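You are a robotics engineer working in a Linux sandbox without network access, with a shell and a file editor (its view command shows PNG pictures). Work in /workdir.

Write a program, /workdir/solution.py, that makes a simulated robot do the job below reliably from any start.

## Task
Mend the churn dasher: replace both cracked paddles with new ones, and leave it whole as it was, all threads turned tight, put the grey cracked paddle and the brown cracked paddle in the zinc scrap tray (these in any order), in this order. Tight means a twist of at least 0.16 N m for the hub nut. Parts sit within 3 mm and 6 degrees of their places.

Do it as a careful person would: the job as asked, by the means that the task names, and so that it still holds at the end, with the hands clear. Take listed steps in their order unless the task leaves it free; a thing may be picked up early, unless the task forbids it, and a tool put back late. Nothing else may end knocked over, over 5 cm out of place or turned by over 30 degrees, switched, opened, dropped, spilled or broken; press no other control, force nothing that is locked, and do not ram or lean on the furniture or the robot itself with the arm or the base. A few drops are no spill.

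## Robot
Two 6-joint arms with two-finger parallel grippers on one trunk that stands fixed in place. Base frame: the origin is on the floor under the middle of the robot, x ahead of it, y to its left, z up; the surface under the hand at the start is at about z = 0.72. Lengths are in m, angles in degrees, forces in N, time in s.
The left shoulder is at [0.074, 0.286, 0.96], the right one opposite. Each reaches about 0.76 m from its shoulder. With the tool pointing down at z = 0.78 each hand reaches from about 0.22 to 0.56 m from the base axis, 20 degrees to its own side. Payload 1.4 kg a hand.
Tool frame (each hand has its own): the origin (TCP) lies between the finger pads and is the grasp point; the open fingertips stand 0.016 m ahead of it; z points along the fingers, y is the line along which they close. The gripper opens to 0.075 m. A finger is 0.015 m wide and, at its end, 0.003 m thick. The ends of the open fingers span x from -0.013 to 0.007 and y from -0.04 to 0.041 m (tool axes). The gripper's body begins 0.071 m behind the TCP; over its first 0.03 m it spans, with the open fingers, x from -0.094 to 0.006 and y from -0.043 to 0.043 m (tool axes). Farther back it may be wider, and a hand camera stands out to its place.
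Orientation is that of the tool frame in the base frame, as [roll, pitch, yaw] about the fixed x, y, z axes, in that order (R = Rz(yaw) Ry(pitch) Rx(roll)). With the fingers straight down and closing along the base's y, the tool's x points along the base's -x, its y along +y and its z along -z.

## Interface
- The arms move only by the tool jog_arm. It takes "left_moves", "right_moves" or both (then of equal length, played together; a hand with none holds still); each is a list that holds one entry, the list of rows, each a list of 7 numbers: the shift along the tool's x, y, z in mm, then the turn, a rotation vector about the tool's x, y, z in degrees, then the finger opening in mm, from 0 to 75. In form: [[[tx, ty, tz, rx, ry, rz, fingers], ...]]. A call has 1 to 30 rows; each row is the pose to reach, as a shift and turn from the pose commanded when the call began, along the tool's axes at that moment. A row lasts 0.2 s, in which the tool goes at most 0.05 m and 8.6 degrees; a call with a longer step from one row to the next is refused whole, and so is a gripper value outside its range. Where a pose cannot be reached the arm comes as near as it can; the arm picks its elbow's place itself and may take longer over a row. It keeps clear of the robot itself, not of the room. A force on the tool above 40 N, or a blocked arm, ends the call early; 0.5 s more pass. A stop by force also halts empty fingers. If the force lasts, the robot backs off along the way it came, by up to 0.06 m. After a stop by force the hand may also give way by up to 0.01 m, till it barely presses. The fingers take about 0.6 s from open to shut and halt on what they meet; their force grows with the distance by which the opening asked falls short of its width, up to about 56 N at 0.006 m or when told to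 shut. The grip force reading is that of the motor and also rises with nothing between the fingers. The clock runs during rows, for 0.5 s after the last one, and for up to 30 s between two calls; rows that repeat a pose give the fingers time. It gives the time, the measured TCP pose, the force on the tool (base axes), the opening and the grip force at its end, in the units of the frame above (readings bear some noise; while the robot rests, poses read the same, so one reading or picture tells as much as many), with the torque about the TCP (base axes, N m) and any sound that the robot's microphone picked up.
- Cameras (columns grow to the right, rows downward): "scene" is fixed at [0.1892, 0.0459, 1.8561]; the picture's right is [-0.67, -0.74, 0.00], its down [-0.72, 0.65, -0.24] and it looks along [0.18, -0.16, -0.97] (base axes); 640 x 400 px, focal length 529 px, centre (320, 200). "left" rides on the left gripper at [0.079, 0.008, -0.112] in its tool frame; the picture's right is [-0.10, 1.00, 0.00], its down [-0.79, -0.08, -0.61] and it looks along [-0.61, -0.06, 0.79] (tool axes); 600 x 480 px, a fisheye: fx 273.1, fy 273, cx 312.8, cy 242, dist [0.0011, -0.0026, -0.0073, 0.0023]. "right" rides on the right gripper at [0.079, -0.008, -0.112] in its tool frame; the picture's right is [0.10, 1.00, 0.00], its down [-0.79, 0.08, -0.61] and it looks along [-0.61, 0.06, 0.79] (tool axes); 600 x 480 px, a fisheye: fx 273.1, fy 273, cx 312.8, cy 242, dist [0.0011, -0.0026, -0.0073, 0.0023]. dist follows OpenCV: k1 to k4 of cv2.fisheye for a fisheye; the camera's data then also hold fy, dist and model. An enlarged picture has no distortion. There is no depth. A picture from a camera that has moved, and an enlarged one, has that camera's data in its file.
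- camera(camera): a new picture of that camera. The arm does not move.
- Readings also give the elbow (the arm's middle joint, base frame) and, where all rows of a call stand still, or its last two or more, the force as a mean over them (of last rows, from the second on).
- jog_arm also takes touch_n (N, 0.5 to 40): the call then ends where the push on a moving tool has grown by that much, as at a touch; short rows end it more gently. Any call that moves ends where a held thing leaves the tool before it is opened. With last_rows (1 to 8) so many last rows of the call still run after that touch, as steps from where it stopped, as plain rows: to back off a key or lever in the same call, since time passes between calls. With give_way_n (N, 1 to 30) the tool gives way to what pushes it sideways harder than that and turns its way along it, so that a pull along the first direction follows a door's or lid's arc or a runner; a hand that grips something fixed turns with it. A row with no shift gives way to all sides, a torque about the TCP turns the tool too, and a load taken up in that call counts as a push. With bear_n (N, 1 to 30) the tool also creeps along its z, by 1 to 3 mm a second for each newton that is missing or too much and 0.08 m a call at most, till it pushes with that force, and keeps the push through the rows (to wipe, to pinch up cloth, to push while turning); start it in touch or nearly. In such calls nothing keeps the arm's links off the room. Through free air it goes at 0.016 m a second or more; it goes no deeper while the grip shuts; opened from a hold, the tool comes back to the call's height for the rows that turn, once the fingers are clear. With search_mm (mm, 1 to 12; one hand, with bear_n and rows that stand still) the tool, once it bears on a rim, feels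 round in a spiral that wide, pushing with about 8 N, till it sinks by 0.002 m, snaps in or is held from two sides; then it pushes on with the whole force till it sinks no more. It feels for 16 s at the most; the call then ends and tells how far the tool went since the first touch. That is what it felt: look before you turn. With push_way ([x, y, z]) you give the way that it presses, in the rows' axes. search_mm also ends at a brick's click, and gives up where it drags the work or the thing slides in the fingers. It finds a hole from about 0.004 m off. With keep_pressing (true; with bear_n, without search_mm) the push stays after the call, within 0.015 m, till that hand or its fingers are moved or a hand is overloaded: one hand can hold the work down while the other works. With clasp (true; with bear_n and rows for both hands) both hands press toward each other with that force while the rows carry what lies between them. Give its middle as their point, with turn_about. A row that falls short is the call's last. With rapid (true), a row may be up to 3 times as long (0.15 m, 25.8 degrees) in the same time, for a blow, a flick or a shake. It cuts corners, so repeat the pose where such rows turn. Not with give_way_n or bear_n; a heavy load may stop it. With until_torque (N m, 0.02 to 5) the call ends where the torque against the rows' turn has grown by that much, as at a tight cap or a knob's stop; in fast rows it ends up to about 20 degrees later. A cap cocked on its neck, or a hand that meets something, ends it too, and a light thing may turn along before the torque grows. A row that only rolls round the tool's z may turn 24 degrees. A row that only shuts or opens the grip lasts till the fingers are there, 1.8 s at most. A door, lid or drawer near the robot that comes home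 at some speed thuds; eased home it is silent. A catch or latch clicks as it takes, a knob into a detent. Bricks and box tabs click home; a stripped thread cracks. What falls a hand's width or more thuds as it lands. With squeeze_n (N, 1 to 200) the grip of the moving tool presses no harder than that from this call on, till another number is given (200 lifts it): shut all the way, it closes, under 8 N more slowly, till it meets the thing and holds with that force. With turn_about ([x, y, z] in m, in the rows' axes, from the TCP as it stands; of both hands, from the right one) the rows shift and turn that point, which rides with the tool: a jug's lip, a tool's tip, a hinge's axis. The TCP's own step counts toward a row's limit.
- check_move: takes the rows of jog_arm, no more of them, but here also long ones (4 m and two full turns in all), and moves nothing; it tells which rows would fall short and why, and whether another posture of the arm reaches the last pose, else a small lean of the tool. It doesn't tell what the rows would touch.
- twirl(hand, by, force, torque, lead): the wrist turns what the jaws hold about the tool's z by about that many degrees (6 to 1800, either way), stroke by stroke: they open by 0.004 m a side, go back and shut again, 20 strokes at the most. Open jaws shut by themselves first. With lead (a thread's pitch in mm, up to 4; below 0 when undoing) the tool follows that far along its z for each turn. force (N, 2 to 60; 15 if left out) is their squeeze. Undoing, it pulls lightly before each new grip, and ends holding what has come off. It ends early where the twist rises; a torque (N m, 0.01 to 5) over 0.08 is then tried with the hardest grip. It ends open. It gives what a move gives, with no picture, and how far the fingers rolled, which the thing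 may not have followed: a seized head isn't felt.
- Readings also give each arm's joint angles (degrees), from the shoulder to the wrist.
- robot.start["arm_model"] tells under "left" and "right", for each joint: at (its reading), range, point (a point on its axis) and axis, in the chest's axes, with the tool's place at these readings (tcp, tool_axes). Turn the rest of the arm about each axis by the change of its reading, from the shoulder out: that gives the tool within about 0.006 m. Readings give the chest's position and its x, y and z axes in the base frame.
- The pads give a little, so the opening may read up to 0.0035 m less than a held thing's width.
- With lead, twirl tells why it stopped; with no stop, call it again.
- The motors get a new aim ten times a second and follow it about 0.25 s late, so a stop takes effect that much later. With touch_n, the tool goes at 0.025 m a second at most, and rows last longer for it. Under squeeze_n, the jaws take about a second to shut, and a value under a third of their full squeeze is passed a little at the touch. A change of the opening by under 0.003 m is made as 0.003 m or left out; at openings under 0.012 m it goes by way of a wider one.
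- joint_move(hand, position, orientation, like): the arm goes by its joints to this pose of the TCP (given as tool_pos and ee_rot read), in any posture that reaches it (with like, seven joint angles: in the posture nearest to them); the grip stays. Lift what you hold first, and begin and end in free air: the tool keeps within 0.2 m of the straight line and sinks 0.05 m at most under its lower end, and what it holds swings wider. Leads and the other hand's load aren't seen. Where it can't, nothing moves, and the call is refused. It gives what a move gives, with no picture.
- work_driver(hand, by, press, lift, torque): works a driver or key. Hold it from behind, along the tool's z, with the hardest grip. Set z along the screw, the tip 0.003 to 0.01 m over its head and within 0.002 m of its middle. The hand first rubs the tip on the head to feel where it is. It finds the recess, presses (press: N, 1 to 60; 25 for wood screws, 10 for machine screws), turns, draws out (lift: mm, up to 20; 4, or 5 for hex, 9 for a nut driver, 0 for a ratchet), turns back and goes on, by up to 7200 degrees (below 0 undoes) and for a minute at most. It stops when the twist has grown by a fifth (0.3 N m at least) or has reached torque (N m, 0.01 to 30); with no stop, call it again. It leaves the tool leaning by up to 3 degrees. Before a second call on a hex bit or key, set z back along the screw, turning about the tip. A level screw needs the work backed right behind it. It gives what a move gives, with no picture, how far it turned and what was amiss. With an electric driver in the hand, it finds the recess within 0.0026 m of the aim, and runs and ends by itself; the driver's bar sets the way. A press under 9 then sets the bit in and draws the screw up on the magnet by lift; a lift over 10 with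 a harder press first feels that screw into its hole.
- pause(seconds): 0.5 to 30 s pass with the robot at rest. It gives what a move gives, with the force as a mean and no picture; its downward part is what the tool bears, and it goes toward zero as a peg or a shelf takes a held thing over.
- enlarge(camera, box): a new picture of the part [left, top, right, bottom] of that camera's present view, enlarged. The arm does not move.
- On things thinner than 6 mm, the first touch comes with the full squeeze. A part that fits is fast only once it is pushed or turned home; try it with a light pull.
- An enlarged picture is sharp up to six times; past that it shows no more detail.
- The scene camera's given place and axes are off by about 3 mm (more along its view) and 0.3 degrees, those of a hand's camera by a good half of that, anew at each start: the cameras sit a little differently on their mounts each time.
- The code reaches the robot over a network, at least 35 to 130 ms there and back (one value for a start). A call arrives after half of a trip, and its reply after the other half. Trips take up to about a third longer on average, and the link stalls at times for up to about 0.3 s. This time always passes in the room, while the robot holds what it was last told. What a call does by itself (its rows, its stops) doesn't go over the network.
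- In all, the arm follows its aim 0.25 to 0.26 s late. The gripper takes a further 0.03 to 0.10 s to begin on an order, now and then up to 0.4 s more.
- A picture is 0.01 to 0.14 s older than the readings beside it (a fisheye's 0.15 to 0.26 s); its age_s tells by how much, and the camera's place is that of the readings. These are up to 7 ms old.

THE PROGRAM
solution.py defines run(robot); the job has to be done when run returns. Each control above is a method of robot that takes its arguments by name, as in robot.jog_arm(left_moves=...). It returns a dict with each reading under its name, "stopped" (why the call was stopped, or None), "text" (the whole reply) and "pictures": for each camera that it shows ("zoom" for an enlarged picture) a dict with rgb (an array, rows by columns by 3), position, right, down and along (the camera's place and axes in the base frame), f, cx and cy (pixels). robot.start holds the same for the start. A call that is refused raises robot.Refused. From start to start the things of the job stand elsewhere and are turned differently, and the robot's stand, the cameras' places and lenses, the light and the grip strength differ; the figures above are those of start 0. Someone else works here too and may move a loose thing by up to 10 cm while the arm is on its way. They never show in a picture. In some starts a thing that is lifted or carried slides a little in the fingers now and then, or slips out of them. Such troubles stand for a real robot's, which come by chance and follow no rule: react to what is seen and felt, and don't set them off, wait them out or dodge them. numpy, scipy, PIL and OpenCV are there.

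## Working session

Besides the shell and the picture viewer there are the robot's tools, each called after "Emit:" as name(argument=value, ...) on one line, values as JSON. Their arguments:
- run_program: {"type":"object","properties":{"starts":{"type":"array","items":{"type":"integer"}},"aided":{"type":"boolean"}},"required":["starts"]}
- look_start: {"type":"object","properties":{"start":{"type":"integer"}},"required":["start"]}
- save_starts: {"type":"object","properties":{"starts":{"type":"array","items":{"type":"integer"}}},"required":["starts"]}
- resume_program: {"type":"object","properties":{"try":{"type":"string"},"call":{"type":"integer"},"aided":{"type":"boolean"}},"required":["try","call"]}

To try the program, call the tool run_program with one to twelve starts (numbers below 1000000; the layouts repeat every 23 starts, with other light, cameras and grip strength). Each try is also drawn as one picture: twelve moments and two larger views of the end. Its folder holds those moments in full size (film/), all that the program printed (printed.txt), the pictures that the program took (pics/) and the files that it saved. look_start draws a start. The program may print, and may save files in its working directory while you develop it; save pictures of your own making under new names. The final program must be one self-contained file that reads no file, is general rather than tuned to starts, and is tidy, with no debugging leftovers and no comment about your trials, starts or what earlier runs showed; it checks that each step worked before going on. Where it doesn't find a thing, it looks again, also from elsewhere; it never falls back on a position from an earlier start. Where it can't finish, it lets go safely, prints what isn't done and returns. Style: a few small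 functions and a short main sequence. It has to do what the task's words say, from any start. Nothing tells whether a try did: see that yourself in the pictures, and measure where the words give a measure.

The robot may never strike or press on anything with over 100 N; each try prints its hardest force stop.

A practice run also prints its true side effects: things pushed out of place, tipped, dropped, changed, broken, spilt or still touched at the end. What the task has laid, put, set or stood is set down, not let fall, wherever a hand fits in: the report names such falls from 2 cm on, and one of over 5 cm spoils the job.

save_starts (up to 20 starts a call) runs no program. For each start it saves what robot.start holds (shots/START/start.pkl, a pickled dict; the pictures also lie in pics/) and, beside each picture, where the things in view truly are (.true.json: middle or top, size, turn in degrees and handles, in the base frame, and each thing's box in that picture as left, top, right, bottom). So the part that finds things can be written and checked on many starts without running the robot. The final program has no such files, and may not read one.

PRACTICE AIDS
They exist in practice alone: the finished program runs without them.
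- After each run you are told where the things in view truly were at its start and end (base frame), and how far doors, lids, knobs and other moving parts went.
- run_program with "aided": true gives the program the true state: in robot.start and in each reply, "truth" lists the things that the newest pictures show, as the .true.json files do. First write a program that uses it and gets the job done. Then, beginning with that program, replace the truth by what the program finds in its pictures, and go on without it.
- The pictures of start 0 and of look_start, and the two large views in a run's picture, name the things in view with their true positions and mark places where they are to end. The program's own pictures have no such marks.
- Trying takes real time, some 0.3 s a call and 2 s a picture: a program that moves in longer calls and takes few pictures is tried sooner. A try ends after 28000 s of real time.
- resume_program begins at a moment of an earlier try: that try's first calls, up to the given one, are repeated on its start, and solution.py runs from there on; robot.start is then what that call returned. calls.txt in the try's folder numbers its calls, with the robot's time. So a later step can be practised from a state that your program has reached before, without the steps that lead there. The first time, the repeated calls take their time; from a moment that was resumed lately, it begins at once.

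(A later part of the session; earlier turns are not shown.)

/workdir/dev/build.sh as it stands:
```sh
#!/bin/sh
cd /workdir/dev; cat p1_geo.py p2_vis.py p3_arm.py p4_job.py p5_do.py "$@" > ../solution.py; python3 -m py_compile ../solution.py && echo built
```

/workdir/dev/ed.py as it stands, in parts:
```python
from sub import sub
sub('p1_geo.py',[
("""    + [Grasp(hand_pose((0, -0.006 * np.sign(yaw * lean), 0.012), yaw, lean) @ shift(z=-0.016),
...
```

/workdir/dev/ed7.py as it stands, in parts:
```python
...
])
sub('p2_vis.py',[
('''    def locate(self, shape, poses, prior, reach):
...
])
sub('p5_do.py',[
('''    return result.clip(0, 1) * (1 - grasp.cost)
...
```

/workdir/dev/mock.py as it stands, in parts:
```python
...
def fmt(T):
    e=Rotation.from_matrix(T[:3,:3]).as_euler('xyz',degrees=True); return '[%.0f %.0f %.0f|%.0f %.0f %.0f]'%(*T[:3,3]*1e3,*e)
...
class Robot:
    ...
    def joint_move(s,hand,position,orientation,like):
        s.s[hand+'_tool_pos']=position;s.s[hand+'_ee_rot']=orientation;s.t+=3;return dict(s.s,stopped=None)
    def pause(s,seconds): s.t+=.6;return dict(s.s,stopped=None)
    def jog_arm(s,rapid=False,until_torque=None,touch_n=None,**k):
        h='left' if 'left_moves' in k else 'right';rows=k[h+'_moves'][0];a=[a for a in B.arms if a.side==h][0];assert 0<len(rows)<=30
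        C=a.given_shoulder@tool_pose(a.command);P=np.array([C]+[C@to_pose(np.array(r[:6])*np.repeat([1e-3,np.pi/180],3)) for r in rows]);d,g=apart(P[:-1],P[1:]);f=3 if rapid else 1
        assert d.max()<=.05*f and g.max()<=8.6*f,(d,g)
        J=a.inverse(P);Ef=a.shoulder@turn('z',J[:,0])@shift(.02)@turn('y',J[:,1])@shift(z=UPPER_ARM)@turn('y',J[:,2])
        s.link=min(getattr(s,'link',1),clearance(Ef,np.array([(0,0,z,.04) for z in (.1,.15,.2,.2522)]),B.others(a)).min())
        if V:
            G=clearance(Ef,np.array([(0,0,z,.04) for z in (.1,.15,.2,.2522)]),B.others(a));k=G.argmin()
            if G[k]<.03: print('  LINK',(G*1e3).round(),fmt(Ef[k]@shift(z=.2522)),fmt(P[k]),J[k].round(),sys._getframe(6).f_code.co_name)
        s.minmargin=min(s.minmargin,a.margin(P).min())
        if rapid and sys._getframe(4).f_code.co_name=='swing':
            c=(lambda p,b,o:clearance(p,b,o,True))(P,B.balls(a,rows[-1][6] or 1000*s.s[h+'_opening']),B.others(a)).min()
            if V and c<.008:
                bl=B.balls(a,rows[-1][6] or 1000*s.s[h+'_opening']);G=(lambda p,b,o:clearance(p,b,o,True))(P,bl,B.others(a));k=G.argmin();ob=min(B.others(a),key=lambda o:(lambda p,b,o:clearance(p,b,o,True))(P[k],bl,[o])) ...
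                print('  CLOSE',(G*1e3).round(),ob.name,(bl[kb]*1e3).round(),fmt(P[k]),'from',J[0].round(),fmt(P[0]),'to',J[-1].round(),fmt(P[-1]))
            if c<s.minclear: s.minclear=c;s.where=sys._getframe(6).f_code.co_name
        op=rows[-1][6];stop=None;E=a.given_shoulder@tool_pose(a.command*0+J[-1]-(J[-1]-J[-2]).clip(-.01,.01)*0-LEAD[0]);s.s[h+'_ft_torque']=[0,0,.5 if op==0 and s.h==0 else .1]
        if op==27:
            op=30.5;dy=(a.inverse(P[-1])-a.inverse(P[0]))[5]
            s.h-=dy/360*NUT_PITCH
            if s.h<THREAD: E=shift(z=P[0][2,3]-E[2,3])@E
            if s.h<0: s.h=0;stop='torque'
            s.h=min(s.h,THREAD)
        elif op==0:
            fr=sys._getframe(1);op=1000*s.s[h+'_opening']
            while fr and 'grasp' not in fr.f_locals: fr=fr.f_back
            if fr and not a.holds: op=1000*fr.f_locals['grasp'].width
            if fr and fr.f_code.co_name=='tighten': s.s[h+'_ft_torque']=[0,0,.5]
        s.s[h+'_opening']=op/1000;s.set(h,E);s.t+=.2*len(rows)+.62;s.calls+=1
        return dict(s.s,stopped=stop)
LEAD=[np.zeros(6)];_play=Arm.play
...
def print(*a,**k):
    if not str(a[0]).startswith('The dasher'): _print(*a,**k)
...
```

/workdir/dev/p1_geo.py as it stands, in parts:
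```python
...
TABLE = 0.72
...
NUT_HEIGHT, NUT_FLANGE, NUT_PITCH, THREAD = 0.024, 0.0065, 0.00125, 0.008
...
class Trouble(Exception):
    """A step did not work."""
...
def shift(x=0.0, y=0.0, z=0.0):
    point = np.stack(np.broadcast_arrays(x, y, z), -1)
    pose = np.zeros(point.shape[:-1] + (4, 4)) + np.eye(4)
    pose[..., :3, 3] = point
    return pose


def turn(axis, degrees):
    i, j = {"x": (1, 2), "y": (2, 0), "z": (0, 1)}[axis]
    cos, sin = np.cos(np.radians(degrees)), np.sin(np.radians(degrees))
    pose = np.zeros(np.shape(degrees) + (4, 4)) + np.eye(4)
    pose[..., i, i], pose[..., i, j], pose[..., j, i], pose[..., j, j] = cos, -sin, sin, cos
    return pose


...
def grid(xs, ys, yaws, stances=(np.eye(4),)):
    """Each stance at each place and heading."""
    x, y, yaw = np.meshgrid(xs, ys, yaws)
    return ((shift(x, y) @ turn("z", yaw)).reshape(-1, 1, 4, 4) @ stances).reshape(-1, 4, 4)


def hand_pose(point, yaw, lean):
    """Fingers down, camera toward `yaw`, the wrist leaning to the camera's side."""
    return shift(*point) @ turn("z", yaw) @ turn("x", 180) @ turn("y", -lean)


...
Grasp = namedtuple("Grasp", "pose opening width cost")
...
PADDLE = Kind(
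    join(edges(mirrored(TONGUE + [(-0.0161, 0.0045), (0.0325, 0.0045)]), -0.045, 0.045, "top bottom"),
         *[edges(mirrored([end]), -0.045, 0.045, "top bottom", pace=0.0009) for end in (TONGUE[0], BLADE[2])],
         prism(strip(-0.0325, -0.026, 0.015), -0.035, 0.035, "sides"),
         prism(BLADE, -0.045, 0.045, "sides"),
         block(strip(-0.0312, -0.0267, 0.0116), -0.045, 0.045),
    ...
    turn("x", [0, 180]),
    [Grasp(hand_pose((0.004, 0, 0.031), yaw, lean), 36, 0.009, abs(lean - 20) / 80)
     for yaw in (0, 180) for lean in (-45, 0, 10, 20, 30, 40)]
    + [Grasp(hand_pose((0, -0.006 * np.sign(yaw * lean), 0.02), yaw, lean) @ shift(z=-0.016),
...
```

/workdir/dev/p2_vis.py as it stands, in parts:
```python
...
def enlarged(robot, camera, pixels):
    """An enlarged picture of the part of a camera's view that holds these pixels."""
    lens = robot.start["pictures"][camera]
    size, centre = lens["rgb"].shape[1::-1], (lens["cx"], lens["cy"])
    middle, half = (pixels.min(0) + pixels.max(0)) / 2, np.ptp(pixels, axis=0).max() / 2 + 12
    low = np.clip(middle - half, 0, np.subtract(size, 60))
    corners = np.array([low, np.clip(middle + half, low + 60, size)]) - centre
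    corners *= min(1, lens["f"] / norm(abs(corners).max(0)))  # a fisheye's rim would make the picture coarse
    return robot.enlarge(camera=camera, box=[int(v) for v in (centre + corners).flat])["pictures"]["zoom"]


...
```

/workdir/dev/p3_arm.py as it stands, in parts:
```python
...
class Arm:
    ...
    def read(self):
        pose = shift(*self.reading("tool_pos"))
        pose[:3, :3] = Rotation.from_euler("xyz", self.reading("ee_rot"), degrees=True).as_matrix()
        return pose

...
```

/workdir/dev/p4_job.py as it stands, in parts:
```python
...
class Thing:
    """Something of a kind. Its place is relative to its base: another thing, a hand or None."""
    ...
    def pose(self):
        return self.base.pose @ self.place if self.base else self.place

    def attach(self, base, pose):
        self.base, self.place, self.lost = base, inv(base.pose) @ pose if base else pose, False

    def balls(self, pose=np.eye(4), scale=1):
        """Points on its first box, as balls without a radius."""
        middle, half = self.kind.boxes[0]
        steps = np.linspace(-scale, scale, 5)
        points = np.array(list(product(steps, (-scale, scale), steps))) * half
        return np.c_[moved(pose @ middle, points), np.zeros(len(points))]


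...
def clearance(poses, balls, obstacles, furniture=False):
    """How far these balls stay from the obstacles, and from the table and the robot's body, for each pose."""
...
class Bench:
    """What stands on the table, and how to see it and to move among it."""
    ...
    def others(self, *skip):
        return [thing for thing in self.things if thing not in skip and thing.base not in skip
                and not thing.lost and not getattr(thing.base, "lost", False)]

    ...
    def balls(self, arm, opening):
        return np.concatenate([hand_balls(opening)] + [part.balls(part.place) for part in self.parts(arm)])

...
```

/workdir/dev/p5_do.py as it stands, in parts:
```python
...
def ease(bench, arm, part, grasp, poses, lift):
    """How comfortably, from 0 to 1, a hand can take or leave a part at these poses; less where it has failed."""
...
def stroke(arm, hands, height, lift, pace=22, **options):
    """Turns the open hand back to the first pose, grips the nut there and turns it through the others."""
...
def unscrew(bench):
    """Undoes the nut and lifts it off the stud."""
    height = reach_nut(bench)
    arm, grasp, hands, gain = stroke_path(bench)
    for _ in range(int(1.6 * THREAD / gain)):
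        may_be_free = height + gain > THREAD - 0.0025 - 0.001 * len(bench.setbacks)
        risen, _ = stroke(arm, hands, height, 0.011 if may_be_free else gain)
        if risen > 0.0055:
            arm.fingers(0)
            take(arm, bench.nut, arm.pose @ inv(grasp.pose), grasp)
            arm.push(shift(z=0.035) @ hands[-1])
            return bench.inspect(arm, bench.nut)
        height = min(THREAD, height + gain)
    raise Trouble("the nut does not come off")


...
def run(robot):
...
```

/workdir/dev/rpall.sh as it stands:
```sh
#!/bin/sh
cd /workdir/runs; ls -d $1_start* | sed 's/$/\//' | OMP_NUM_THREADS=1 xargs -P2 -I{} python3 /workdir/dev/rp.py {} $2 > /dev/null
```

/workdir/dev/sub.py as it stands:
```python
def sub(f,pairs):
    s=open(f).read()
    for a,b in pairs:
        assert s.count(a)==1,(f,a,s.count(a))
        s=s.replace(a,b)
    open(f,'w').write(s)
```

```bash
cd /workdir/dev; sh rpall.sh 021 2>/dev/null; cd ../runs; for d in 021_start*; do echo "== $d"; grep -E 'unscrew|GAUGE|INSPECT hub' $d/log.txt | tail -26 | sed -e 's/  */ /g' -e 's/<unscrew<take_off_nut//' | cut -c1-150; grep LOOK $d/log.txt | sed 's/  */ /g' | cut -c1-100 | head -7; done
```

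```text
== 021_start103
54 120.4 r stroke 8 [550.6 -276.2 885.7|-179.7 24.0 127.6] err (-1.6 0.2 2.1|-0.2 0.3 -0.2) q [39.] F [-7. -2. -1.] Mz 0.04 op 59.8 
55 123.3 r stroke 9 [553.2 -281.7 886.0|179.8 24.2 -122.7] err (0.8 -0.6 2.1|0.3 0.1 -0.3) q [38.] F [-7. 0. 1.] Mz -0.09 op 29.8 
56 125.9 r stroke 8 [551.1 -276.6 886.7|180.0 24.0 127.7] err (-1.1 -0.2 2.8|0.0 0.1 0.0) q [39.] F [-3. -1. 1.] Mz 0.02 op 59.8 
57 128.8 r stroke 9 [552.6 -281.7 886.7|179.8 24.2 -123.2] err (0.2 -0.7 2.4|0.2 0.1 -0.8) q [38.] F [-10. 1. -0.] Mz -0.12 op 29.8 
58 131.5 r stroke 8 [551.6 -276.4 886.4|-179.8 23.8 127.8] err (-0.6 -0.0 2.1|0.1 0.3 0.1) q [38.] F [-2. -0. -0.] Mz 0.02 op 59.8 
59 134.3 r stroke 9 [552.8 -282.8 885.6|180.0 24.3 -122.9] err (0.4 -1.8 0.9|0.3 -0.1 -0.6) q [39.] F [-3. 1. 1.] Mz -0.10 op 29.8 
60 137.0 r stroke 8 [552.1 -276.8 886.4|-179.9 24.0 128.0] err (-0.1 -0.4 1.7|-0.1 0.1 0.3) q [38.] F [-7. -2. -1.] Mz 0.05 op 59.8 
61 139.8 r stroke 9 [553.2 -281.6 886.8|179.9 24.2 -122.8] err (0.7 -0.5 1.7|0.2 0.0 -0.4) q [38.] F [-5. 1. 0.] Mz -0.07 op 29.8 
62 142.5 r stroke 8 [551.8 -276.9 887.4|180.0 24.2 127.6] err (-0.4 -0.5 2.3|-0.1 -0.1 -0.1) q [39.] F [-3. -1. -0.] Mz 0.06 op 59.8 
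63 145.3 r stroke 9 [553.3 -281.4 887.8|179.5 23.3 -122.5] err (0.9 -0.3 -8.3|-0.3 0.8 0.0) q [35.] F [-0. 1. -3.] Mz -0.09 op 29.8 
64 148.0 r stroke 8 [550.5 -275.9 888.4|-179.8 24.0 127.8] err (-1.7 0.5 2.9|-0.2 0.2 -0.0) q [38.] F [-7. -1. -1.] Mz 0.10 op 59.8 
65 150.8 r stroke 9 [552.9 -282.2 888.8|179.7 23.6 -122.5] err (0.5 -1.1 -7.7|-0.2 0.5 -0.1) q [36.] F [-5. 2. -2.] Mz -0.09 op 29.8 
66 153.5 r stroke 8 [550.5 -276.2 887.1|-180.0 23.8 127.8] err (-1.7 0.2 1.2|0.1 0.2 0.1) q [39.] F [-8. -2. -2.] Mz 0.03 op 59.8 
67 156.3 r stroke 9 [552.8 -281.7 887.2|179.7 23.2 -122.8] err (0.4 -0.6 -9.7|-0.5 0.7 -0.3) q [36.] F [-4. 0. -3.] Mz -0.07 op 29.8 
68 159.0 r stroke 8 [550.9 -275.6 888.0|-179.8 24.0 127.7] err (-1.3 0.8 1.8|-0.2 0.2 -0.1) q [38.] F [-4. -0. 1.] Mz 0.03 op 59.8 
69 162.3 r stroke 9 [552.8 -282.0 888.8|179.8 23.7 -122.4] err (0.4 -1.0 -8.5|-0.1 0.4 0.0) q [36.] F [-0. 1. -4.] Mz -0.08 op 29.8 
70 164.9 r stroke 8 [551.1 -277.5 888.9|-179.9 24.1 128.0] err (-1.1 -1.1 2.3|-0.1 0.0 0.3) q [39.] F [-8. -2. -1.] Mz 0.01 op 59.8 
71 167.8 r stroke 9 [553.3 -281.2 889.1|179.6 23.6 -122.4] err (0.9 -0.2 -8.5|-0.1 0.6 0.1) q [35.] F [-6. 1. -3.] Mz -0.06 op 29.8 
72 170.4 r stroke 8 [550.1 -276.7 889.1|-179.7 23.9 127.8] err (-2.1 -0.3 2.1|-0.1 0.3 0.0) q [38.] F [-2. -1. -1.] Mz 0.02 op 59.8 
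73 173.3 r stroke 9 [553.0 -282.2 889.5|179.2 23.4 -122.5] err (0.6 -1.1 -8.4|-0.1 1.0 0.1) q [34.] F [ 3. 0. -3.] Mz -0.11 op 29.8 
74 176.0 r stroke 8 [551.0 -277.1 889.1|-179.9 23.9 127.8] err (-1.2 -0.7 1.7|0.0 0.2 0.1) q [38.] F [-10. -2. -2.] Mz 0.05 op 59.8 
75 179.0 r stroke 9 [552.7 -283.5 898.2|-179.9 24.1 -122.5] err (0.3 -2.4 -0.2|0.0 -0.1 -0.3) q [35.] F [3. 0. 0.] Mz -0.06 op 29.8 
76 179.9 r fingers 1 [550.9 -283.1 899.1|179.6 23.8 -122.7] err (-1.5 -2.0 0.7|0.0 0.5 -0.2) q [35.] F [-5. 1. 0.] Mz -0.02 op 29.4 
77 180.9 r unscrew<take_off_nut 2 [550.2 -281.3 914.2|179.4 23.7 -122.5] err (-2.2 -0.2 -1.9|0.1 0.7 0.1) q [30.] F [-10. 1. -2.] Mz -0.03 op 29.4 
 INSPECT hub nut #79 [0.47 0.46 0.32] n104 d(0.5 1.9 -1.6|0.7 -0.2 0.0) cpu 0.7 
 INSPECT hub nut #82 [0.46 0.45 0.41] n104 d(0.2 0.1 -0.2|-0.2 -0.1 0.0) cpu 0.7 
 LOOK paddle rest #11 [0.63 0.47 0.43] n793 d(-11.0 -11.2 -5.9|-1.9 4.0 4.3) cpu 2.0 off [-0.3 0.7 -
 LOOK paddle rest #14 [0.64 0.62 0.33] n678 d(-3.9 1.1 0.3|0.3 0.7 -0.0) cpu 1.2 off [-0.3 0.7 -0.1 
 LOOK paddle rest #17 [0.66 0.42] n766 d(2.5 0.4 -0.8|-0.2 -0.4 0.0) cpu 1.2 off [-0.3 0.7 -0.3 -2.9
 LOOK dasher #21 [0.58 0.38 0.31] n815 d(-11.3 -8.0 -0.6|-1.4 3.5 -3.2) cpu 1.7 off [-0.1 1.1 -0. -3
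 LOOK dasher #24 [0.64 0.63 0.62] n852 d(7.7 -4.3 -1.0|-0.5 -1.5 0.1) cpu 1.3 off [-0.2 1.1 -0.2 -3.
 LOOK dasher #27 [0.61 0.37 0.27] n850 d(-3.8 1.7 0.8|0.7 0.7 -0.0) cpu 1.3 off [-0.2 1. -0.4 -3.4 -
 LOOK dasher #30 [0.58 0.29 0.25] n852 d(-1.2 -0.6 -1.3|-0.2 -0.2 0.1) cpu 1.3 off [-0.2 1.5 -1.5 -3
== 021_start206
54 115.6 r stroke 8 [504.2 -129.5 885.1|179.3 12.6 -98.9] err (-1.8 2.4 0.4|0.7 0.7 -0.2) q [43.] F [-7. -4. 1.] Mz -0.12 op 29.8 
55 118.6 r stroke 8 [509.1 -129.6 886.9|179.5 12.5 141.4] err (4.0 -0.1 2.2|0.2 -0.6 -0.0) q [43.] F [2. 0. 1.] Mz 0.05 op 59.7 
56 119.3 r move<stroke 1 [505.6 -131.3 883.8|-179.8 11.9 141.3] err (0.5 -1.7 -0.9|-0.0 0.3 -0.3) q [43.] F [7. 4. 0.] Mz -0.04 op 59.7 
57 122.1 r stroke 8 [504.7 -131.1 882.8|179.5 11.8 -98.7] err (-1.3 0.8 -2.3|-0.1 0.6 -0.1) q [43.] F [1. 1. 1.] Mz -0.09 op 30.8 
58 124.7 r stroke 8 [506.4 -128.3 886.5|179.8 12.4 141.5] err (1.4 1.2 1.4|-0.1 -0.4 0.1) q [43.] F [-6. -2. -1.] Mz 0.07 op 59.7 
59 127.4 r stroke 8 [504.0 -129.3 886.5|179.6 12.2 -98.8] err (-2.0 2.6 1.0|0.2 0.5 -0.2) q [43.] F [-3. -1. 1.] Mz -0.06 op 30.6 
60 130.0 r stroke 8 [506.2 -128.0 887.2|179.6 12.4 141.5] err (1.2 1.5 1.7|0.1 -0.5 0.1) q [44.] F [-1. 0. -0.] Mz 0.07 op 59.7 
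61 132.6 r stroke 8 [504.3 -129.8 887.4|179.6 12.3 -98.8] err (-1.7 2.1 1.5|0.4 0.5 -0.2) q [43.] F [ 2. -0. 2.] Mz -0.13 op 29.8 
62 135.3 r stroke 8 [506.7 -128.2 888.1|179.8 12.3 141.5] err (1.6 1.3 2.2|-0.0 -0.3 0.1) q [43.] F [3. 1. 1.] Mz 0.00 op 59.8 
63 138.1 r stroke 8 [504.5 -130.6 887.7|179.1 11.6 -98.5] err (-1.5 1.3 -9.2|-0.3 1.0 0.2) q [41.] F [-9. -2. -4.] Mz -0.07 op 30.8 
64 141.1 r stroke 8 [506.5 -128.8 887.0|179.8 12.3 141.7] err (1.5 0.8 0.7|-0.0 -0.3 0.3) q [43.] F [-7. -1. -2.] Mz 0.05 op 59.7 
65 143.9 r stroke 8 [504.0 -129.8 888.1|179.3 11.8 -98.6] err (-1.9 2.0 -9.3|-0.1 0.8 0.1) q [42.] F [-8. -3. -6.] Mz -0.11 op 30.6 
66 146.9 r stroke 8 [507.2 -128.0 888.8|179.4 12.4 141.5] err (2.2 1.6 2.0|0.2 -0.6 0.2) q [43.] F [-3. -1. 0.] Mz 0.02 op 59.7 
67 149.6 r stroke 8 [504.2 -128.4 889.6|179.1 11.7 -98.5] err (-1.7 3.5 -8.1|-0.2 1.0 0.2) q [40.] F [ 2. 1. -1.] Mz -0.07 op 29.6 
68 152.3 r stroke 8 [507.0 -127.4 888.2|179.7 12.3 141.7] err (1.9 2.1 1.0|0.1 -0.3 0.3) q [43.] F [-7. -2. -2.] Mz 0.03 op 59.7 
69 154.8 r stroke 8 [504.4 -129.2 888.6|179.2 11.5 -98.4] err (-1.6 2.7 -9.6|-0.4 1.0 0.3) q [41.] F [ 4. 1. -0.] Mz -0.14 op 30.8 
70 157.4 r stroke 8 [506.2 -128.3 888.3|179.5 12.2 141.6] err (1.2 1.3 0.7|0.3 -0.4 0.2) q [43.] F [-1. 0. -0.] Mz 0.04 op 59.7 
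71 160.2 r stroke 8 [504.0 -129.9 888.6|179.0 11.6 -98.4] err (-2.0 2.0 -10.0|-0.3 1.1 0.3) q [41.] F [-7. -3. -6.] Mz -0.09 op 30.6 
72 163.3 r stroke 8 [506.2 -128.1 888.8|179.8 12.2 141.7] err (1.2 1.5 0.7|0.0 -0.2 0.3) q [43.] F [-7. -3. -2.] Mz 0.04 op 59.7 
73 166.4 r stroke 8 [503.9 -129.0 889.4|179.2 11.5 -98.3] err (-2.1 2.9 -9.6|-0.4 1.0 0.4) q [41.] F [-1. 1. -0.] Mz -0.07 op 29.8 
74 169.1 r stroke 8 [507.0 -127.7 890.2|179.4 12.4 141.6] err (2.0 1.9 1.8|0.2 -0.6 0.3) q [43.] F [-7. -3. -2.] Mz 0.05 op 59.8 
75 171.9 r stroke 8 [506.7 -130.6 899.7|-179.8 12.2 -98.1] err (0.7 1.3 0.3|0.2 -0.1 0.3) q [40.] F [-7. -3. -2.] Mz -0.04 op 30.8 
76 173.1 r fingers 1 [507.1 -130.3 899.9|-179.7 12.3 -98.1] err (1.1 1.6 0.5|0.3 -0.2 0.3) q [40.] F [ 2. -0. 0.] Mz -0.04 op 30.6 
77 174.1 r unscrew<take_off_nut 2 [506.8 -130.8 914.1|179.9 11.7 -98.3] err (0.8 1.0 -3.0|-0.3 0.2 0.2) q [35.] F [-8. -3. -2.] Mz 0.01 op 30.6 
 INSPECT hub nut #79 [0.46 0.45 0.44] n108 d(1.4 -0.1 -1.6|-0.3 -0.5 -0.1) cpu 0.5 
 INSPECT hub nut #82 [0.49 0.48 0.37] n108 d(-0.0 0.1 -0.1|0.4 0.2 -0.0) cpu 0.5 
 LOOK paddle rest #11 [0.57 0.56 0.47] n755 d(13.3 10.8 5.7|0.2 -4.8 -2.8) cpu 1.9 off [-0.1 1.4 0.1
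 LOOK paddle rest #14 [0.55 0.54 0.17] n789 d(5.2 -2.2 1.1|0.0 -0.9 0.2) cpu 0.8 off [-0.1 1.4 0.1 4
 LOOK paddle rest #17 [0.55 0.24] n768 d(0.7 0.7 -0.3|0.3 -0.3 -0.2) cpu 0.7 off [-0.1 1.4 0.1 4.1 -
 LOOK dasher #21 [0.62 0.25] n852 d(9.6 3.8 3.1|-0.7 -2.5 -0.7) cpu 1.7 off [-0.2 1.2 0. 1.6 -1.6 1.
 LOOK dasher #24 [0.62 0.32 0.3 ] n852 d(1.3 -2.3 0.1|-0.3 -0.3 -0.1) cpu 0.8 off [-0.3 1.2 0. 1.5 -
 LOOK dasher #27 [0.65 0.29 0.24] n833 d(-0.3 2.2 0.4|0.5 0.2 -0.1) cpu 0.8 off [-0.2 1.2 0. 1.4 -1.
 LOOK dasher #30 [0.66 0.33 0.3 ] n871 d(0.9 -0.8 -0.4|-0.2 -0.2 0.1) cpu 0.8 off [-0.2 1.2 -0. 1.5 
== 021_start48
41 81.8 r stroke 11 [506.8 -329.7 882.5|179.9 12.1 86.3] err (0.8 -2.1 0.6|-0.1 -0.1 -0.1) q [58.] F [-6. -0. -0.] Mz 0.03 op 60.0 
42 85.3 r stroke 11 [506.2 -329.9 883.1|179.9 12.2 -94.0] err (0.3 0.6 0.7|0.2 0.1 -0.5) q [58.] F [ 0. -1. -1.] Mz -0.07 op 29.9 
43 88.5 r stroke 11 [506.1 -329.7 882.7|179.9 12.2 86.2] err (0.1 -2.0 0.2|-0.2 -0.1 -0.2) q [58.] F [-2. 1. 0.] Mz 0.00 op 60.0 
44 91.6 r stroke 11 [505.6 -330.2 883.8|179.6 12.2 -94.0] err (-0.3 0.3 0.7|0.3 0.3 -0.4) q [58.] F [-7. -1. -0.] Mz -0.04 op 29.9 
45 95.7 r stroke 11 [506.6 -329.5 883.5|-179.9 12.2 86.3] err (0.6 -1.9 0.4|-0.2 0.2 -0.1) q [58.] F [-7. 0. -1.] Mz 0.03 op 60.0 
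46 99.0 r stroke 11 [506.2 -329.9 884.4|179.9 12.5 -93.9] err (0.3 0.6 0.7|0.5 0.1 -0.4) q [58.] F [-0. 0. 2.] Mz -0.05 op 29.9 
47 102.2 r stroke 11 [506.7 -329.6 884.5|179.9 12.0 86.1] err (0.7 -1.9 0.7|-0.0 -0.1 -0.3) q [58.] F [-6. 0. -0.] Mz 0.03 op 60.0 
48 105.5 r stroke 11 [506.3 -329.9 885.3|-180.0 12.3 -93.8] err (0.4 0.6 1.0|0.3 -0.0 -0.3) q [58.] F [ 0. -0. 0.] Mz -0.09 op 29.9 
49 108.7 r stroke 11 [507.7 -329.5 885.8|179.6 12.2 86.4] err (1.6 -1.8 1.5|-0.2 -0.4 -0.0) q [58.] F [-1. 1. 1.] Mz 0.03 op 60.0 
50 112.0 r stroke 11 [506.0 -330.4 886.2|-179.9 12.2 -93.8] err (0.1 0.1 1.2|0.2 -0.1 -0.3) q [58.] F [-7. 1. 0.] Mz -0.10 op 30.0 
51 115.6 r stroke 11 [507.2 -329.7 886.2|179.7 12.2 86.4] err (1.1 -2.0 1.2|-0.2 -0.3 0.1) q [58.] F [-1. 0. 0.] Mz 0.02 op 60.0 
52 118.8 r stroke 11 [505.7 -329.9 886.7|179.8 12.3 -94.1] err (-0.2 0.6 1.0|0.4 0.2 -0.5) q [57.] F [-8. -1. 0.] Mz -0.06 op 30.0 
53 122.7 r stroke 11 [507.3 -329.8 886.7|179.7 12.2 86.3] err (1.2 -2.2 1.1|-0.2 -0.3 -0.0) q [58.] F [ 1. 1. -0.] Mz 0.03 op 60.0 
54 126.0 r stroke 11 [505.4 -329.4 887.3|179.0 12.1 -93.7] err (-0.5 1.2 -9.4|0.2 0.9 0.0) q [56.] F [-6. 0. -5.] Mz -0.05 op 30.0 
55 129.6 r stroke 11 [506.7 -330.2 887.7|179.7 12.1 86.3] err (0.7 -2.6 1.5|-0.1 -0.3 -0.1) q [58.] F [-0. 1. 0.] Mz 0.03 op 60.0 
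56 132.8 r stroke 11 [505.2 -329.4 888.3|179.1 12.1 -93.7] err (-0.6 1.2 -8.9|0.2 0.8 0.0) q [56.] F [-4. -0. -3.] Mz -0.07 op 29.9 
57 136.4 r stroke 11 [506.0 -330.7 888.7|-180.0 12.1 86.3] err (-0.1 -3.1 1.8|-0.1 0.1 -0.2) q [57.] F [-3. -0. -1.] Mz 0.05 op 60.0 
58 139.6 r stroke 11 [505.3 -328.6 889.3|179.1 12.1 -93.6] err (-0.6 2.0 -8.5|0.2 0.8 0.2) q [56.] F [-1. 0. -4.] Mz -0.04 op 29.9 
59 143.2 r stroke 11 [506.3 -329.4 889.0|179.8 12.2 86.3] err (0.2 -1.7 1.6|-0.2 -0.2 -0.2) q [57.] F [-7. 1. -1.] Mz 0.09 op 60.0 
60 146.4 r stroke 11 [505.4 -329.7 889.4|179.0 11.9 -93.7] err (-0.5 0.9 -9.0|0.0 1.0 0.1) q [56.] F [-6. 0. -4.] Mz -0.10 op 30.0 
61 150.0 r stroke 11 [506.4 -329.8 889.7|-179.9 12.0 86.3] err (0.3 -2.1 1.6|0.0 0.2 -0.2) q [57.] F [-4. 0. 0.] Mz 0.06 op 60.0 
62 153.3 r stroke 11 [506.4 -329.4 900.2|-180.0 12.1 -93.4] err (0.5 1.2 1.1|0.2 -0.0 0.2) q [55.] F [-5. -0. -0.] Mz -0.02 op 29.9 
63 154.1 r fingers 1 [505.8 -329.0 900.4|179.8 12.1 -93.4] err (-0.1 1.5 1.3|0.2 0.2 0.2) q [55.] F [-5. -1. -0.] Mz -0.03 op 29.5 
64 155.1 r unscrew<take_off_nut 2 [507.1 -330.6 920.5|-179.9 12.1 -93.3] err (1.2 -0.1 3.4|0.1 -0.1 0.3) q [51.] F [ 3. -1. -1.] Mz 0.01 op 29.5 
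 INSPECT hub nut #66 [0.44 0.43] n103 d(-0.3 -0.9 -1.2|-0.3 -0.1 0.1) cpu 0.6 
 INSPECT hub nut #69 [0.51] n103 d(0.0 0.1 0.0|0.7 0.0 0.0) cpu 0.6 
 LOOK paddle rest #11 [0.65 0.64 0.63] n790 d(2.9 -1.2 0.6|1.7 -0.8 -0.7) cpu 1.8 off [ 0.3 1.1 -0. 
 LOOK paddle rest #14 [0.64 0.63 0.38] n669 d(-0.1 1.5 0.6|0.3 -0.0 -0.0) cpu 0.9 off [ 0.3 1.1 -0. 
 LOOK paddle rest #17 [0.67 0.65 0.34] n762 d(-0.3 0.5 0.0|0.2 0.3 -0.0) cpu 1.0 off [ 0.3 1.1 -0.1 
 LOOK dasher #21 [0.69 0.34] n756 d(8.4 -7.0 3.3|-1.4 -2.3 -0.1) cpu 1.9 off [-0.1 1.3 0. 1.9 -1. 0.
 LOOK dasher #24 [0.68 0.39 0.24] n764 d(3.2 -0.1 -0.3|-0.2 -0.1 0.1) cpu 1.1 off [-0.1 1.3 0. 1.9 -
 LOOK dasher #27 [0.7 0.67 0.26] n851 d(0.5 2.1 -0.0|0.7 -0.3 0.0) cpu 1.1 off [-0.1 1.2 0. 1.8 -1.1
 LOOK dasher #30 [0.68 0.31 0.3 ] n772 d(-0.4 -0.5 0.1|-0.3 0.0 0.0) cpu 1.1 off [-0.1 1.3 0.1 1.8 -
```

```bash
cd /workdir/dev; python3 - <<'E'
from sub import sub
sub('p5_do.py',[('''        may_be_free = height + gain > THREAD - 0.0025 - 0.001 * len(bench.setbacks)
        risen, _ = stroke(arm, hands, height, 0.011 if may_be_free else gain)
''','''        risen, _ = stroke(arm, hands, height, 0.011 if height > THREAD / 2 else gain)
'''),
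('''    """Undoes the nut and lifts it off the stud."""''','''    """Undoes the nut, pulling lightly on the upper half of the thread, and lifts it off the stud."""''')])
sub('p2_vis.py',[('''    corners *= min(1, lens["f"] / norm(abs(corners).max(0)))  # a fisheye's rim would make the picture coarse
''','''    if camera != "scene":  # a fisheye's rim would make the picture coarse
        corners *= min(1, lens["f"] / norm(abs(corners).max(0)))
''')])
E
sed -i 's/return dict(s.s,stopped=None)/return dict(s.s,stopped=None,text="")/; s/return dict(s.s,stopped=stop)/return dict(s.s,stopped=stop,text="")/' mock.py
cat > t55.py <<'E'
# planning from a long edge: drop a paddle at random places in the mock
import sys
sys.argv=sys.argv[:1]+[a for a in sys.argv[1:]]
exec(open('mock.py').read().split("if __name__=='__main__':")[0])
rng=np.random.default_rng(int(sys.argv[1]))
_pick=pick
def pick(bench,part,leg):
    _pick(bench,part,leg)
    if part.kind is PADDLE and R.which in part.name and not R.dropped:
        R.dropped=True
        for _ in range(100):
            P=shift(*(part.pose[:2,3]+rng.normal(0,.09,2)),TABLE)@turn('z',rng.uniform(0,360))@PADDLE.stances[R.st]
            if clearance(P,part.balls(),bench.others(part))>.01 and P[0,3]>.25: break
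        R.legs+='DROP%s '%fmt(P);part.attach(None,P);leg.arm.holds=None;R.s[leg.arm.side+'_opening']=0;raise Trouble('x')
for n in range(12):
    st=rng.integers(23);R=Robot(st);R.legs='';R.dropped=False;R.which=['cr','new'][n%2];R.st=3+n//2%2;t0=time.time()
    run(R);print(st,'cpu %.0f clear %.0f margin %.0f'%(time.time()-t0,R.minclear*1e3,R.minmargin),R.legs[:230],flush=True)
E
export OMP_NUM_THREADS=1; (timeout 550 python3 -W ignore t55.py 1 > o1.txt & timeout 550 python3 -W ignore t55.py 2 > o2.txt; wait); cat o1.txt o2.txt
```

```text
Stopped, as no hand can move the cracked to its place. Not done: put the grey paddle in the tray
10 cpu 180 clear 9 margin 9 huR7 DROP[408 -255 752|-163 90 0] !(x) crR8 neL9 neR8 neL9 neR8 huR9 crR4 !(no hand can move the cracked to its place) !(no hand can move the cracked to its place) !(no hand can move the cracked to its place) !(no hand can move th
Stopped, as no hand can move the new paddle to its place. Not done: fit the first new paddle; fit the second new paddle; tighten the hub nut; put the brown paddle in the tray; put the grey paddle in the tray
11 cpu 99 clear 9 margin 12 huR7 crR8 crR8 DROP[667 302 752|14 90 0] !(x) !(no hand can move the new paddle to its place) !(no hand can move the new paddle to its place) !(no hand can move the new paddle to its place) !(no hand can move the new paddle to its
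2 cpu 15 clear 9 margin 5 huR7 DROP[411 -369 752|-58 -90 0] !(x) crR8 neL9 neR8 neL9 neR8 huR9 crL4 crR7 crR3 
16 cpu 8 clear 7 margin 5 huR7 crR8 crR9 DROP[295 250 752|-114 -90 0] !(x) neL7 neR8 neL9 neR8 huR9 crR4 crR3 
17 cpu 14 clear 5 margin 4 huR7 DROP[449 -296 752|-69 90 0] !(x) crR8 neL9 neR8 neL9 neR8 huR9 crL4 crR1 crL3 
18 cpu 11 clear 9 margin 5 huR7 crR8 crR8 DROP[505 295 752|38 90 0] !(x) neL1 neR8 neL9 neR8 huR9 crR4 crR3 
18 cpu 13 clear 9 margin 6 huR7 DROP[442 -445 752|-41 -90 0] !(x) crR9 neL9 neR8 neL9 neR8 huR9 crR4 crR1 crL4 
Stopped, as no hand can move the new paddle to its place. Not done: fit the first new paddle; fit the second new paddle; tighten the hub nut; put the brown paddle in the tray; put the grey paddle in the tray
9 cpu 57 clear 9 margin 9 huR7 crR8 crR8 DROP[285 201 752|23 -90 0] !(x) !(no hand can move the new paddle to its place) !(no hand can move the new paddle to its place) !(no hand can move the new paddle to its place) !(no hand can move the new paddle to it
Stopped, as no hand can move the cracked to its place. Not done: put the grey paddle in the tray
19 cpu 213 clear 1 margin 5 huR7 DROP[585 -109 752|-68 90 0] !(x) crR8 neL9 neR8 neL9 neR8 huR9 crR2 !(no hand can move the cracked to its place) !(no hand can move the cracked to its place) !(no hand can move the cracked to its place) !(no hand can move the
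Stopped, as no hand can move the new paddle to its place. Not done: fit the first new paddle; fit the second new paddle; tighten the hub nut; put the brown paddle in the tray; put the grey paddle in the tray
6 cpu 89 clear 9 margin 6 huR7 crR8 crR8 DROP[652 356 752|110 90 0] !(x) !(no hand can move the new paddle to its place) !(no hand can move the new paddle to its place) !(no hand can move the new paddle to its place) !(no hand can move the new paddle to it
Stopped, as no hand can move the cracked to its place. Not done: put the grey paddle in the tray
16 cpu 118 clear 9 margin 6 huR7 DROP[585 -381 752|179 -90 0] !(x) crR8 neL9 neR8 neL9 neR8 huR9 crR4 !(no hand can move the cracked to its place) !(no hand can move the cracked to its place) !(no hand can move the cracked to its place) !(no hand can move th
2 cpu 9 clear 9 margin 5 huR7 crR8 crR8 DROP[592 -17 752|-37 -90 0] !(x) neL1 neR8 neL9 neR8 huR9 crL4 crR3 
```

```bash
cd /workdir/dev; cat > t56.py <<'E'
exec(open('mock.py').read().split("if __name__=='__main__':")[0])
R=Robot(0);R.legs='';b=Bench(R)
for t in (b.hub,b.tray,b.rest): t.attach(None,shift(3,3,TABLE))
p=Thing('p',PADDLE,shift(3,0,1))
rng=np.random.default_rng(0);N=3000
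XY=np.c_[rng.uniform(.28,.68,N),rng.uniform(-.45,.45,N)];yaw=rng.uniform(0,360,N)
up=shift(z=TABLE)@grid(np.arange(0.27,0.6,0.035),np.arange(-0.455,0.46,0.035),np.arange(0,360,30),PADDLE.stances[:1])
for st,yw in ((4,180),):
  P=shift(XY[:,0],XY[:,1],TABLE)@turn('z',yaw)@PADDLE.stances[st];ok={}
  for lean in (-90,-80,-70,-65,-60,-55,-45,-35,40,50,60,70):
   for x,z in ((.004,.031),(.012,.033),(.018,.033)):
    g=Grasp(hand_pose((x,0,z),yw if lean<0 else 180-yw,lean),36,.009,0)
    e=[np.max([ease(b,a,p,g,P@tw,.05) for tw in PADDLE.twins],0) for a in b.arms]
    u=[ease(b,a,p,g,up,.05) for a in b.arms]
    ok[lean,x]=np.maximum(*e)>0
    print(st,lean,x,'pick %.2f'%(np.maximum(*e)>0).mean(),'upright: frac %.3f best %.2f'%((u[0]>0).mean(),u[0].max()))
print('flat', end=' ')
P=shift(XY[:,0],XY[:,1],TABLE)@turn('z',yaw)@PADDLE.stances[1]
print((np.max([ease(b,a,p,g,P@tw,.05) for tw in PADDLE.twins for a in b.arms for g in PADDLE.grasps],0)>0).mean())
P=shift(XY[:,0],XY[:,1],TABLE)@turn('z',yaw)@PADDLE.stances[0]
print('upright',(np.max([ease(b,a,p,g,P@tw,.05) for tw in PADDLE.twins for a in b.arms for g in PADDLE.grasps],0)>0).mean())
for c in [(-45,),(-45,-60),(-45,-65),(-45,-70),(-60,),(-65,),(-45,-60,60),(-45,-65,60),(-45,-65,50)]:
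    print(c,[round(np.any([ok[l,x] for l in c],0).mean(),2) for x in (.004,.012,.018)])
E
OMP_NUM_THREADS=1 python3 -W ignore t56.py
```

```text
4 -90 0.004 pick 0.65 upright: frac 0.000 best 0.00
4 -90 0.012 pick 0.64 upright: frac 0.000 best 0.00
4 -90 0.018 pick 0.64 upright: frac 0.000 best 0.00
4 -80 0.004 pick 0.69 upright: frac 0.000 best 0.00
4 -80 0.012 pick 0.68 upright: frac 0.000 best 0.00
4 -80 0.018 pick 0.68 upright: frac 0.000 best 0.00
4 -70 0.004 pick 0.72 upright: frac 0.065 best 1.00
4 -70 0.012 pick 0.72 upright: frac 0.062 best 1.00
4 -70 0.018 pick 0.72 upright: frac 0.060 best 1.00
4 -65 0.004 pick 0.75 upright: frac 0.079 best 1.00
4 -65 0.012 pick 0.75 upright: frac 0.076 best 1.00
4 -65 0.018 pick 0.74 upright: frac 0.076 best 1.00
4 -60 0.004 pick 0.77 upright: frac 0.088 best 1.00
4 -60 0.012 pick 0.77 upright: frac 0.088 best 1.00
4 -60 0.018 pick 0.77 upright: frac 0.087 best 1.00
4 -55 0.004 pick 0.77 upright: frac 0.101 best 1.00
4 -55 0.012 pick 0.77 upright: frac 0.100 best 1.00
4 -55 0.018 pick 0.77 upright: frac 0.098 best 1.00
4 -45 0.004 pick 0.78 upright: frac 0.125 best 1.00
4 -45 0.012 pick 0.77 upright: frac 0.122 best 1.00
4 -45 0.018 pick 0.77 upright: frac 0.122 best 1.00
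4 -35 0.004 pick 0.76 upright: frac 0.157 best 1.00
4 -35 0.012 pick 0.76 upright: frac 0.152 best 1.00
4 -35 0.018 pick 0.76 upright: frac 0.149 best 1.00
4 40 0.004 pick 0.34 upright: frac 0.265 best 1.00
4 40 0.012 pick 0.34 upright: frac 0.260 best 1.00
4 40 0.018 pick 0.34 upright: frac 0.259 best 1.00
4 50 0.004 pick 0.39 upright: frac 0.259 best 1.00
4 50 0.012 pick 0.39 upright: frac 0.258 best 1.00
4 50 0.018 pick 0.38 upright: frac 0.258 best 1.00
4 60 0.004 pick 0.45 upright: frac 0.251 best 1.00
4 60 0.012 pick 0.44 upright: frac 0.249 best 1.00
4 60 0.018 pick 0.43 upright: frac 0.246 best 1.00
4 70 0.004 pick 0.51 upright: frac 0.224 best 1.00
4 70 0.012 pick 0.51 upright: frac 0.219 best 1.00
4 70 0.018 pick 0.50 upright: frac 0.217 best 1.00
flat 0.919
upright 0.995
(-45,) [np.float64(0.78), np.float64(0.77), np.float64(0.77)]
(-45, -60) [np.float64(0.82), np.float64(0.82), np.float64(0.81)]
(-45, -65) [np.float64(0.83), np.float64(0.82), np.float64(0.82)]
(-45, -70) [np.float64(0.84), np.float64(0.84), np.float64(0.83)]
(-60,) [np.float64(0.77), np.float64(0.77), np.float64(0.76)]
(-65,) [np.float64(0.75), np.float64(0.75), np.float64(0.74)]
(-45, -60, 60) [np.float64(0.89), np.float64(0.88), np.float64(0.88)]
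(-45, -65, 60) [np.float64(0.89), np.float64(0.89), np.float64(0.88)]
(-45, -65, 50) [np.float64(0.86), np.float64(0.85), np.float64(0.85)]
```

```bash
cd /workdir/dev; python3 - <<'E'
from sub import sub
sub('p1_geo.py',[("""36, 0.009, abs(lean - 20) / 80)
     for yaw in (0, 180) for lean in (-45, 0, 10, 20, 30, 40)]""","""36, 0.009, min(abs(lean - 20) / 80, 0.8))
     for yaw in (0, 180) for lean in (-68, -45, 0, 10, 20, 30, 40, 68)]""")])
E
sed -i 's/^for n in range(12):/_ps=persist\ndef persist(bench,step,*a):\n    if R.legs.count("!")>1: raise Trouble("stop")\n    return _ps(bench,step,*a)\n_plan=plan\ndef plan(*a,**k):\n    if R.legs.count("!")>1: raise Trouble("again")\n    return _plan(*a,**k)\nfor n in range(12):/' t55.py
export OMP_NUM_THREADS=1; (timeout 550 python3 -W ignore t55.py 1 > o1.txt & timeout 550 python3 -W ignore t55.py 2 > o2.txt; wait); cat o1.txt o2.txt | grep -v ^Stopped | sed 's/!(again) //g'
```

```text
10 cpu 15 clear 9 margin 9 huR7 DROP[408 -255 752|-163 90 0] !(x) crR8 neL9 neR8 neL9 neR8 huR9 crR4 !(no hand can move the cracked to its place) 
11 cpu 11 clear 9 margin 12 huR7 crR8 crR8 DROP[667 302 752|14 90 0] !(x) !(no hand can move the new paddle to its place) 
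2 cpu 12 clear 9 margin 5 huR7 DROP[411 -369 752|-58 -90 0] !(x) crR8 neL9 neR8 neL9 neR8 huR9 crL4 crR7 crR3 
16 cpu 7 clear 7 margin 5 huR7 crR8 crR9 DROP[295 250 752|-114 -90 0] !(x) neL7 neR8 neL9 neR8 huR9 crR4 crR3 
17 cpu 10 clear 9 margin 4 huR7 DROP[449 -296 752|-69 90 0] !(x) crR8 neL9 neR8 neL9 neR8 huR9 crL4 crR4 crL4 
18 cpu 8 clear 9 margin 5 huR7 crR8 crR8 DROP[505 295 752|38 90 0] !(x) neL1 neR8 neL9 neR8 huR9 crR4 crR3 
18 cpu 13 clear 9 margin 6 huR7 DROP[442 -445 752|-41 -90 0] !(x) crR9 neL9 neR8 neL9 neR8 huR9 crR4 crR1 crL4 
9 cpu 8 clear 8 margin 6 huR7 crR8 crR8 DROP[285 201 752|23 -90 0] !(x) neL4 neR7 neL9 neR8 huR9 crR4 crR3 
17 cpu 15 clear -3 margin 7 huR7 DROP[465 -362 752|-114 90 0] !(x) crR9 neL9 neR8 neL9 neR8 huR9 crR3 crR4 crL3 
18 cpu 9 clear 9 margin 5 huR7 crR8 crR8 DROP[279 172 752|-137 90 0] !(x) neL4 neR8 neL9 neR8 huR9 crR4 crR3 
0 cpu 19 clear 9 margin 6 huR7 DROP[507 -341 752|-1 -90 0] !(x) crR8 neL9 neR8 neL9 neR8 huR9 crR2 crR1 crL4 
16 cpu 9 clear 7 margin 5 huR7 crR8 crR9 DROP[498 186 752|26 -90 0] !(x) neL1 neR8 neL9 neR8 huR9 crR4 crR3 
19 cpu 18 clear 1 margin 5 huR7 DROP[585 -109 752|-68 90 0] !(x) crR8 neL9 neR8 neL9 neR8 huR9 crR2 !(no hand can move the cracked to its place) 
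6 cpu 9 clear 9 margin 6 huR7 crR8 crR8 DROP[652 356 752|110 90 0] !(x) !(no hand can move the new paddle to its place) 
16 cpu 18 clear 7 margin 6 huR7 DROP[585 -381 752|179 -90 0] !(x) crR8 neL9 neR8 neL9 neR8 huR9 crR4 crR1 crR9 crR4 
2 cpu 12 clear 9 margin 5 huR7 crR8 crR8 DROP[592 -17 752|-37 -90 0] !(x) neL1 neR8 neL9 neR8 huR9 crL4 crR3 
7 cpu 16 clear 9 margin 6 huR7 DROP[377 -400 752|-176 90 0] !(x) crR8 neL9 neR8 neL9 neR8 huR9 crR4 crR3 crR4 
19 cpu 11 clear 9 margin 9 huR7 crR8 crR8 DROP[645 245 752|23 90 0] !(x) !(no hand can move the new paddle to its place) 
18 cpu 10 clear 9 margin 5 huR7 DROP[360 -392 752|-112 -90 0] !(x) crR8 neL9 neR8 neL9 neR8 huR9 crR4 crR7 crR3 
17 cpu 9 clear 9 margin 7 huR7 crR8 crR9 DROP[665 68 752|140 -90 0] !(x) !(no hand can move the new paddle to its place) 
22 cpu 13 clear 9 margin 6 huR7 DROP[410 -223 752|-109 90 0] !(x) crL7 neL9 neR8 neL9 neR7 huR9 crL4 crR4 crL3 
8 cpu 18 clear 9 margin 6 huR7 crR8 crR9 DROP[261 285 752|119 90 0] !(x) neL4 neR8 neL9 neR8 huR9 crR4 crR9 crL1 
22 cpu 20 clear 8 margin 6 huR7 DROP[296 -81 752|19 -90 0] !(x) crL7 neL9 neR8 neL9 neR7 huR9 crL4 crL1 crL9 crL4 
20 cpu 15 clear 9 margin 6 huR7 crR8 crL7 DROP[374 413 752|31 -90 0] !(x) neL1 neL9 neR8 neL9 neR7 huR9 crL4 crL4 
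```

```bash
cd /workdir/dev; export OMP_NUM_THREADS=1; (timeout 550 python3 -W ignore mock.py 0 1 2 3 4 5 6 7 8 9 10 11 > o1.txt & timeout 550 python3 -W ignore mock.py 12 13 14 15 16 17 18 19 20 21 22 > o2.txt; wait); cat o1.txt o2.txt; ./build.sh rec.py
```

```text
0  t 511 calls 237 pics 67 cpu 8.7 clear 9(overlook) link 75 margin 6 huR7 crR8 crR8 neL9 neR8 neL9 neR8 huR9 crR4 crR9 crL2 
1  t 466 calls 215 pics 63 cpu 10.4 clear 8(clear_away) link 53 margin 7 huR7 crR8 crR9 neL9 neR8 neL9 neR8 huR9 crR2 crR4 
2  t 491 calls 225 pics 63 cpu 5.7 clear 9(overlook) link 91 margin 5 huR7 crR8 crR8 neL9 neR8 neL9 neR8 huR9 crL4 crR3 
3  t 475 calls 215 pics 63 cpu 7.6 clear 7(clear_away) link 78 margin 9 huR7 crR8 crR9 neL9 neR8 neL9 neR8 huR9 crR4 crR2 
4  t 482 calls 217 pics 63 cpu 6.9 clear 9(overlook) link 92 margin 6 huR7 crR8 crR8 neL9 neR8 neL9 neR8 huR9 crL4 crR4 
5  t 485 calls 223 pics 63 cpu 19.1 clear 9(overlook) link 73 margin 6 huR7 crR8 crR9 neL9 neR8 neL9 neR8 huR9 crR4 crR7^ 
6  t 487 calls 223 pics 63 cpu 9.9 clear 9(overlook) link 64 margin 5 huR7 crR8 crR8 neL8 neR8 neL9 neR8 huR9 crR4 crR3 
7  t 482 calls 223 pics 63 cpu 9.1 clear 9(overlook) link 63 margin 6 huR7 crR8 crR9 neL9 neR8 neL9 neR8 huR9 crR4 crR2 
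8  t 508 calls 237 pics 67 cpu 15.5 clear 9(overlook) link 61 margin 6 huR7 crR8 crR9 neL9 neR8 neL9 neR8 huR9 crR4 crR9 crL1 
9  t 476 calls 217 pics 63 cpu 6.7 clear 8(clear_away) link 70 margin 6 huR7 crR8 crR8 neL9 neR8 neL9 neR8 huR9 crR4 crR3 
10  t 475 calls 215 pics 63 cpu 6.4 clear 9(overlook) link 81 margin 5 huR7 crR8 crR8 neL9 neR8 neL9 neR8 huR9 crR4 crR3 
11  t 508 calls 251 pics 63 cpu 6.9 clear 7(clear_away) link 60 margin 5 huR7 crR8 crR8 neL9 neR8 neL9 neR8 huR9 crR4 crR4 
12  t 475 calls 217 pics 63 cpu 7.7 clear 9(overlook) link 71 margin 5 huR7 crR8 crR8 neL9 neR8 neL9 neR8 huR9 crR4 crR3 
13  t 517 calls 260 pics 63 cpu 15.6 clear 9(overlook) link 72 margin 6 huR7 crR9 crL7 neL9 neR8 neL9 neR7 huR9 crL4 crL7^ 
14  t 529 calls 247 pics 67 cpu 8.8 clear 9(overlook) link 92 margin 6 huR7 crR8 crR8 neL8 neR8 neL9 neR8 huR9 crR7 crL4 crL4 
15  t 515 calls 260 pics 63 cpu 8.5 clear 9(overlook) link 68 margin 6 huR7 crR9 crL7 neL9 neR8 neL9 neR7 huR9 crL4 crL2 
16  t 468 calls 215 pics 63 cpu 6.5 clear 7(clear_away) link 50 margin 5 huR7 crR8 crR9 neL9 neR8 neL9 neR8 huR9 crR4 crR3 
17  t 520 calls 252 pics 63 cpu 7.1 clear 9(overlook) link 92 margin 6 huR7 crR8 crR9 neL9 neR8 neL9 neR8 huR9 crR3 crL4 
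18  t 485 calls 223 pics 63 cpu 7.6 clear 9(overlook) link 64 margin 5 huR7 crR8 crR8 neL9 neR8 neL9 neR8 huR9 crR4 crR3 
19  t 499 calls 228 pics 67 cpu 11.1 clear 9(overlook) link 56 margin 9 huR7 crR8 crR8 neL9 neR8 neL9 neR8 huR9 crR4 crR9 crR3 
20  t 517 calls 260 pics 63 cpu 10.1 clear 9(overlook) link 92 margin 6 huR7 crR8 crL7 neL9 neR8 neL9 neR7 huR9 crL4 crL4 
21  t 503 calls 229 pics 67 cpu 7.2 clear 9(overlook) link 56 margin 8 huR7 crR8 crR8 neL9 neR8 neL9 neR8 huR9 crR4 crR9 crL2 
22  t 519 calls 262 pics 63 cpu 9.4 clear 9(overlook) link 55 margin 6 huR7 crR8 crL7 neL9 neR8 neL9 neR7 huR9 crL4 crL3 
built
```

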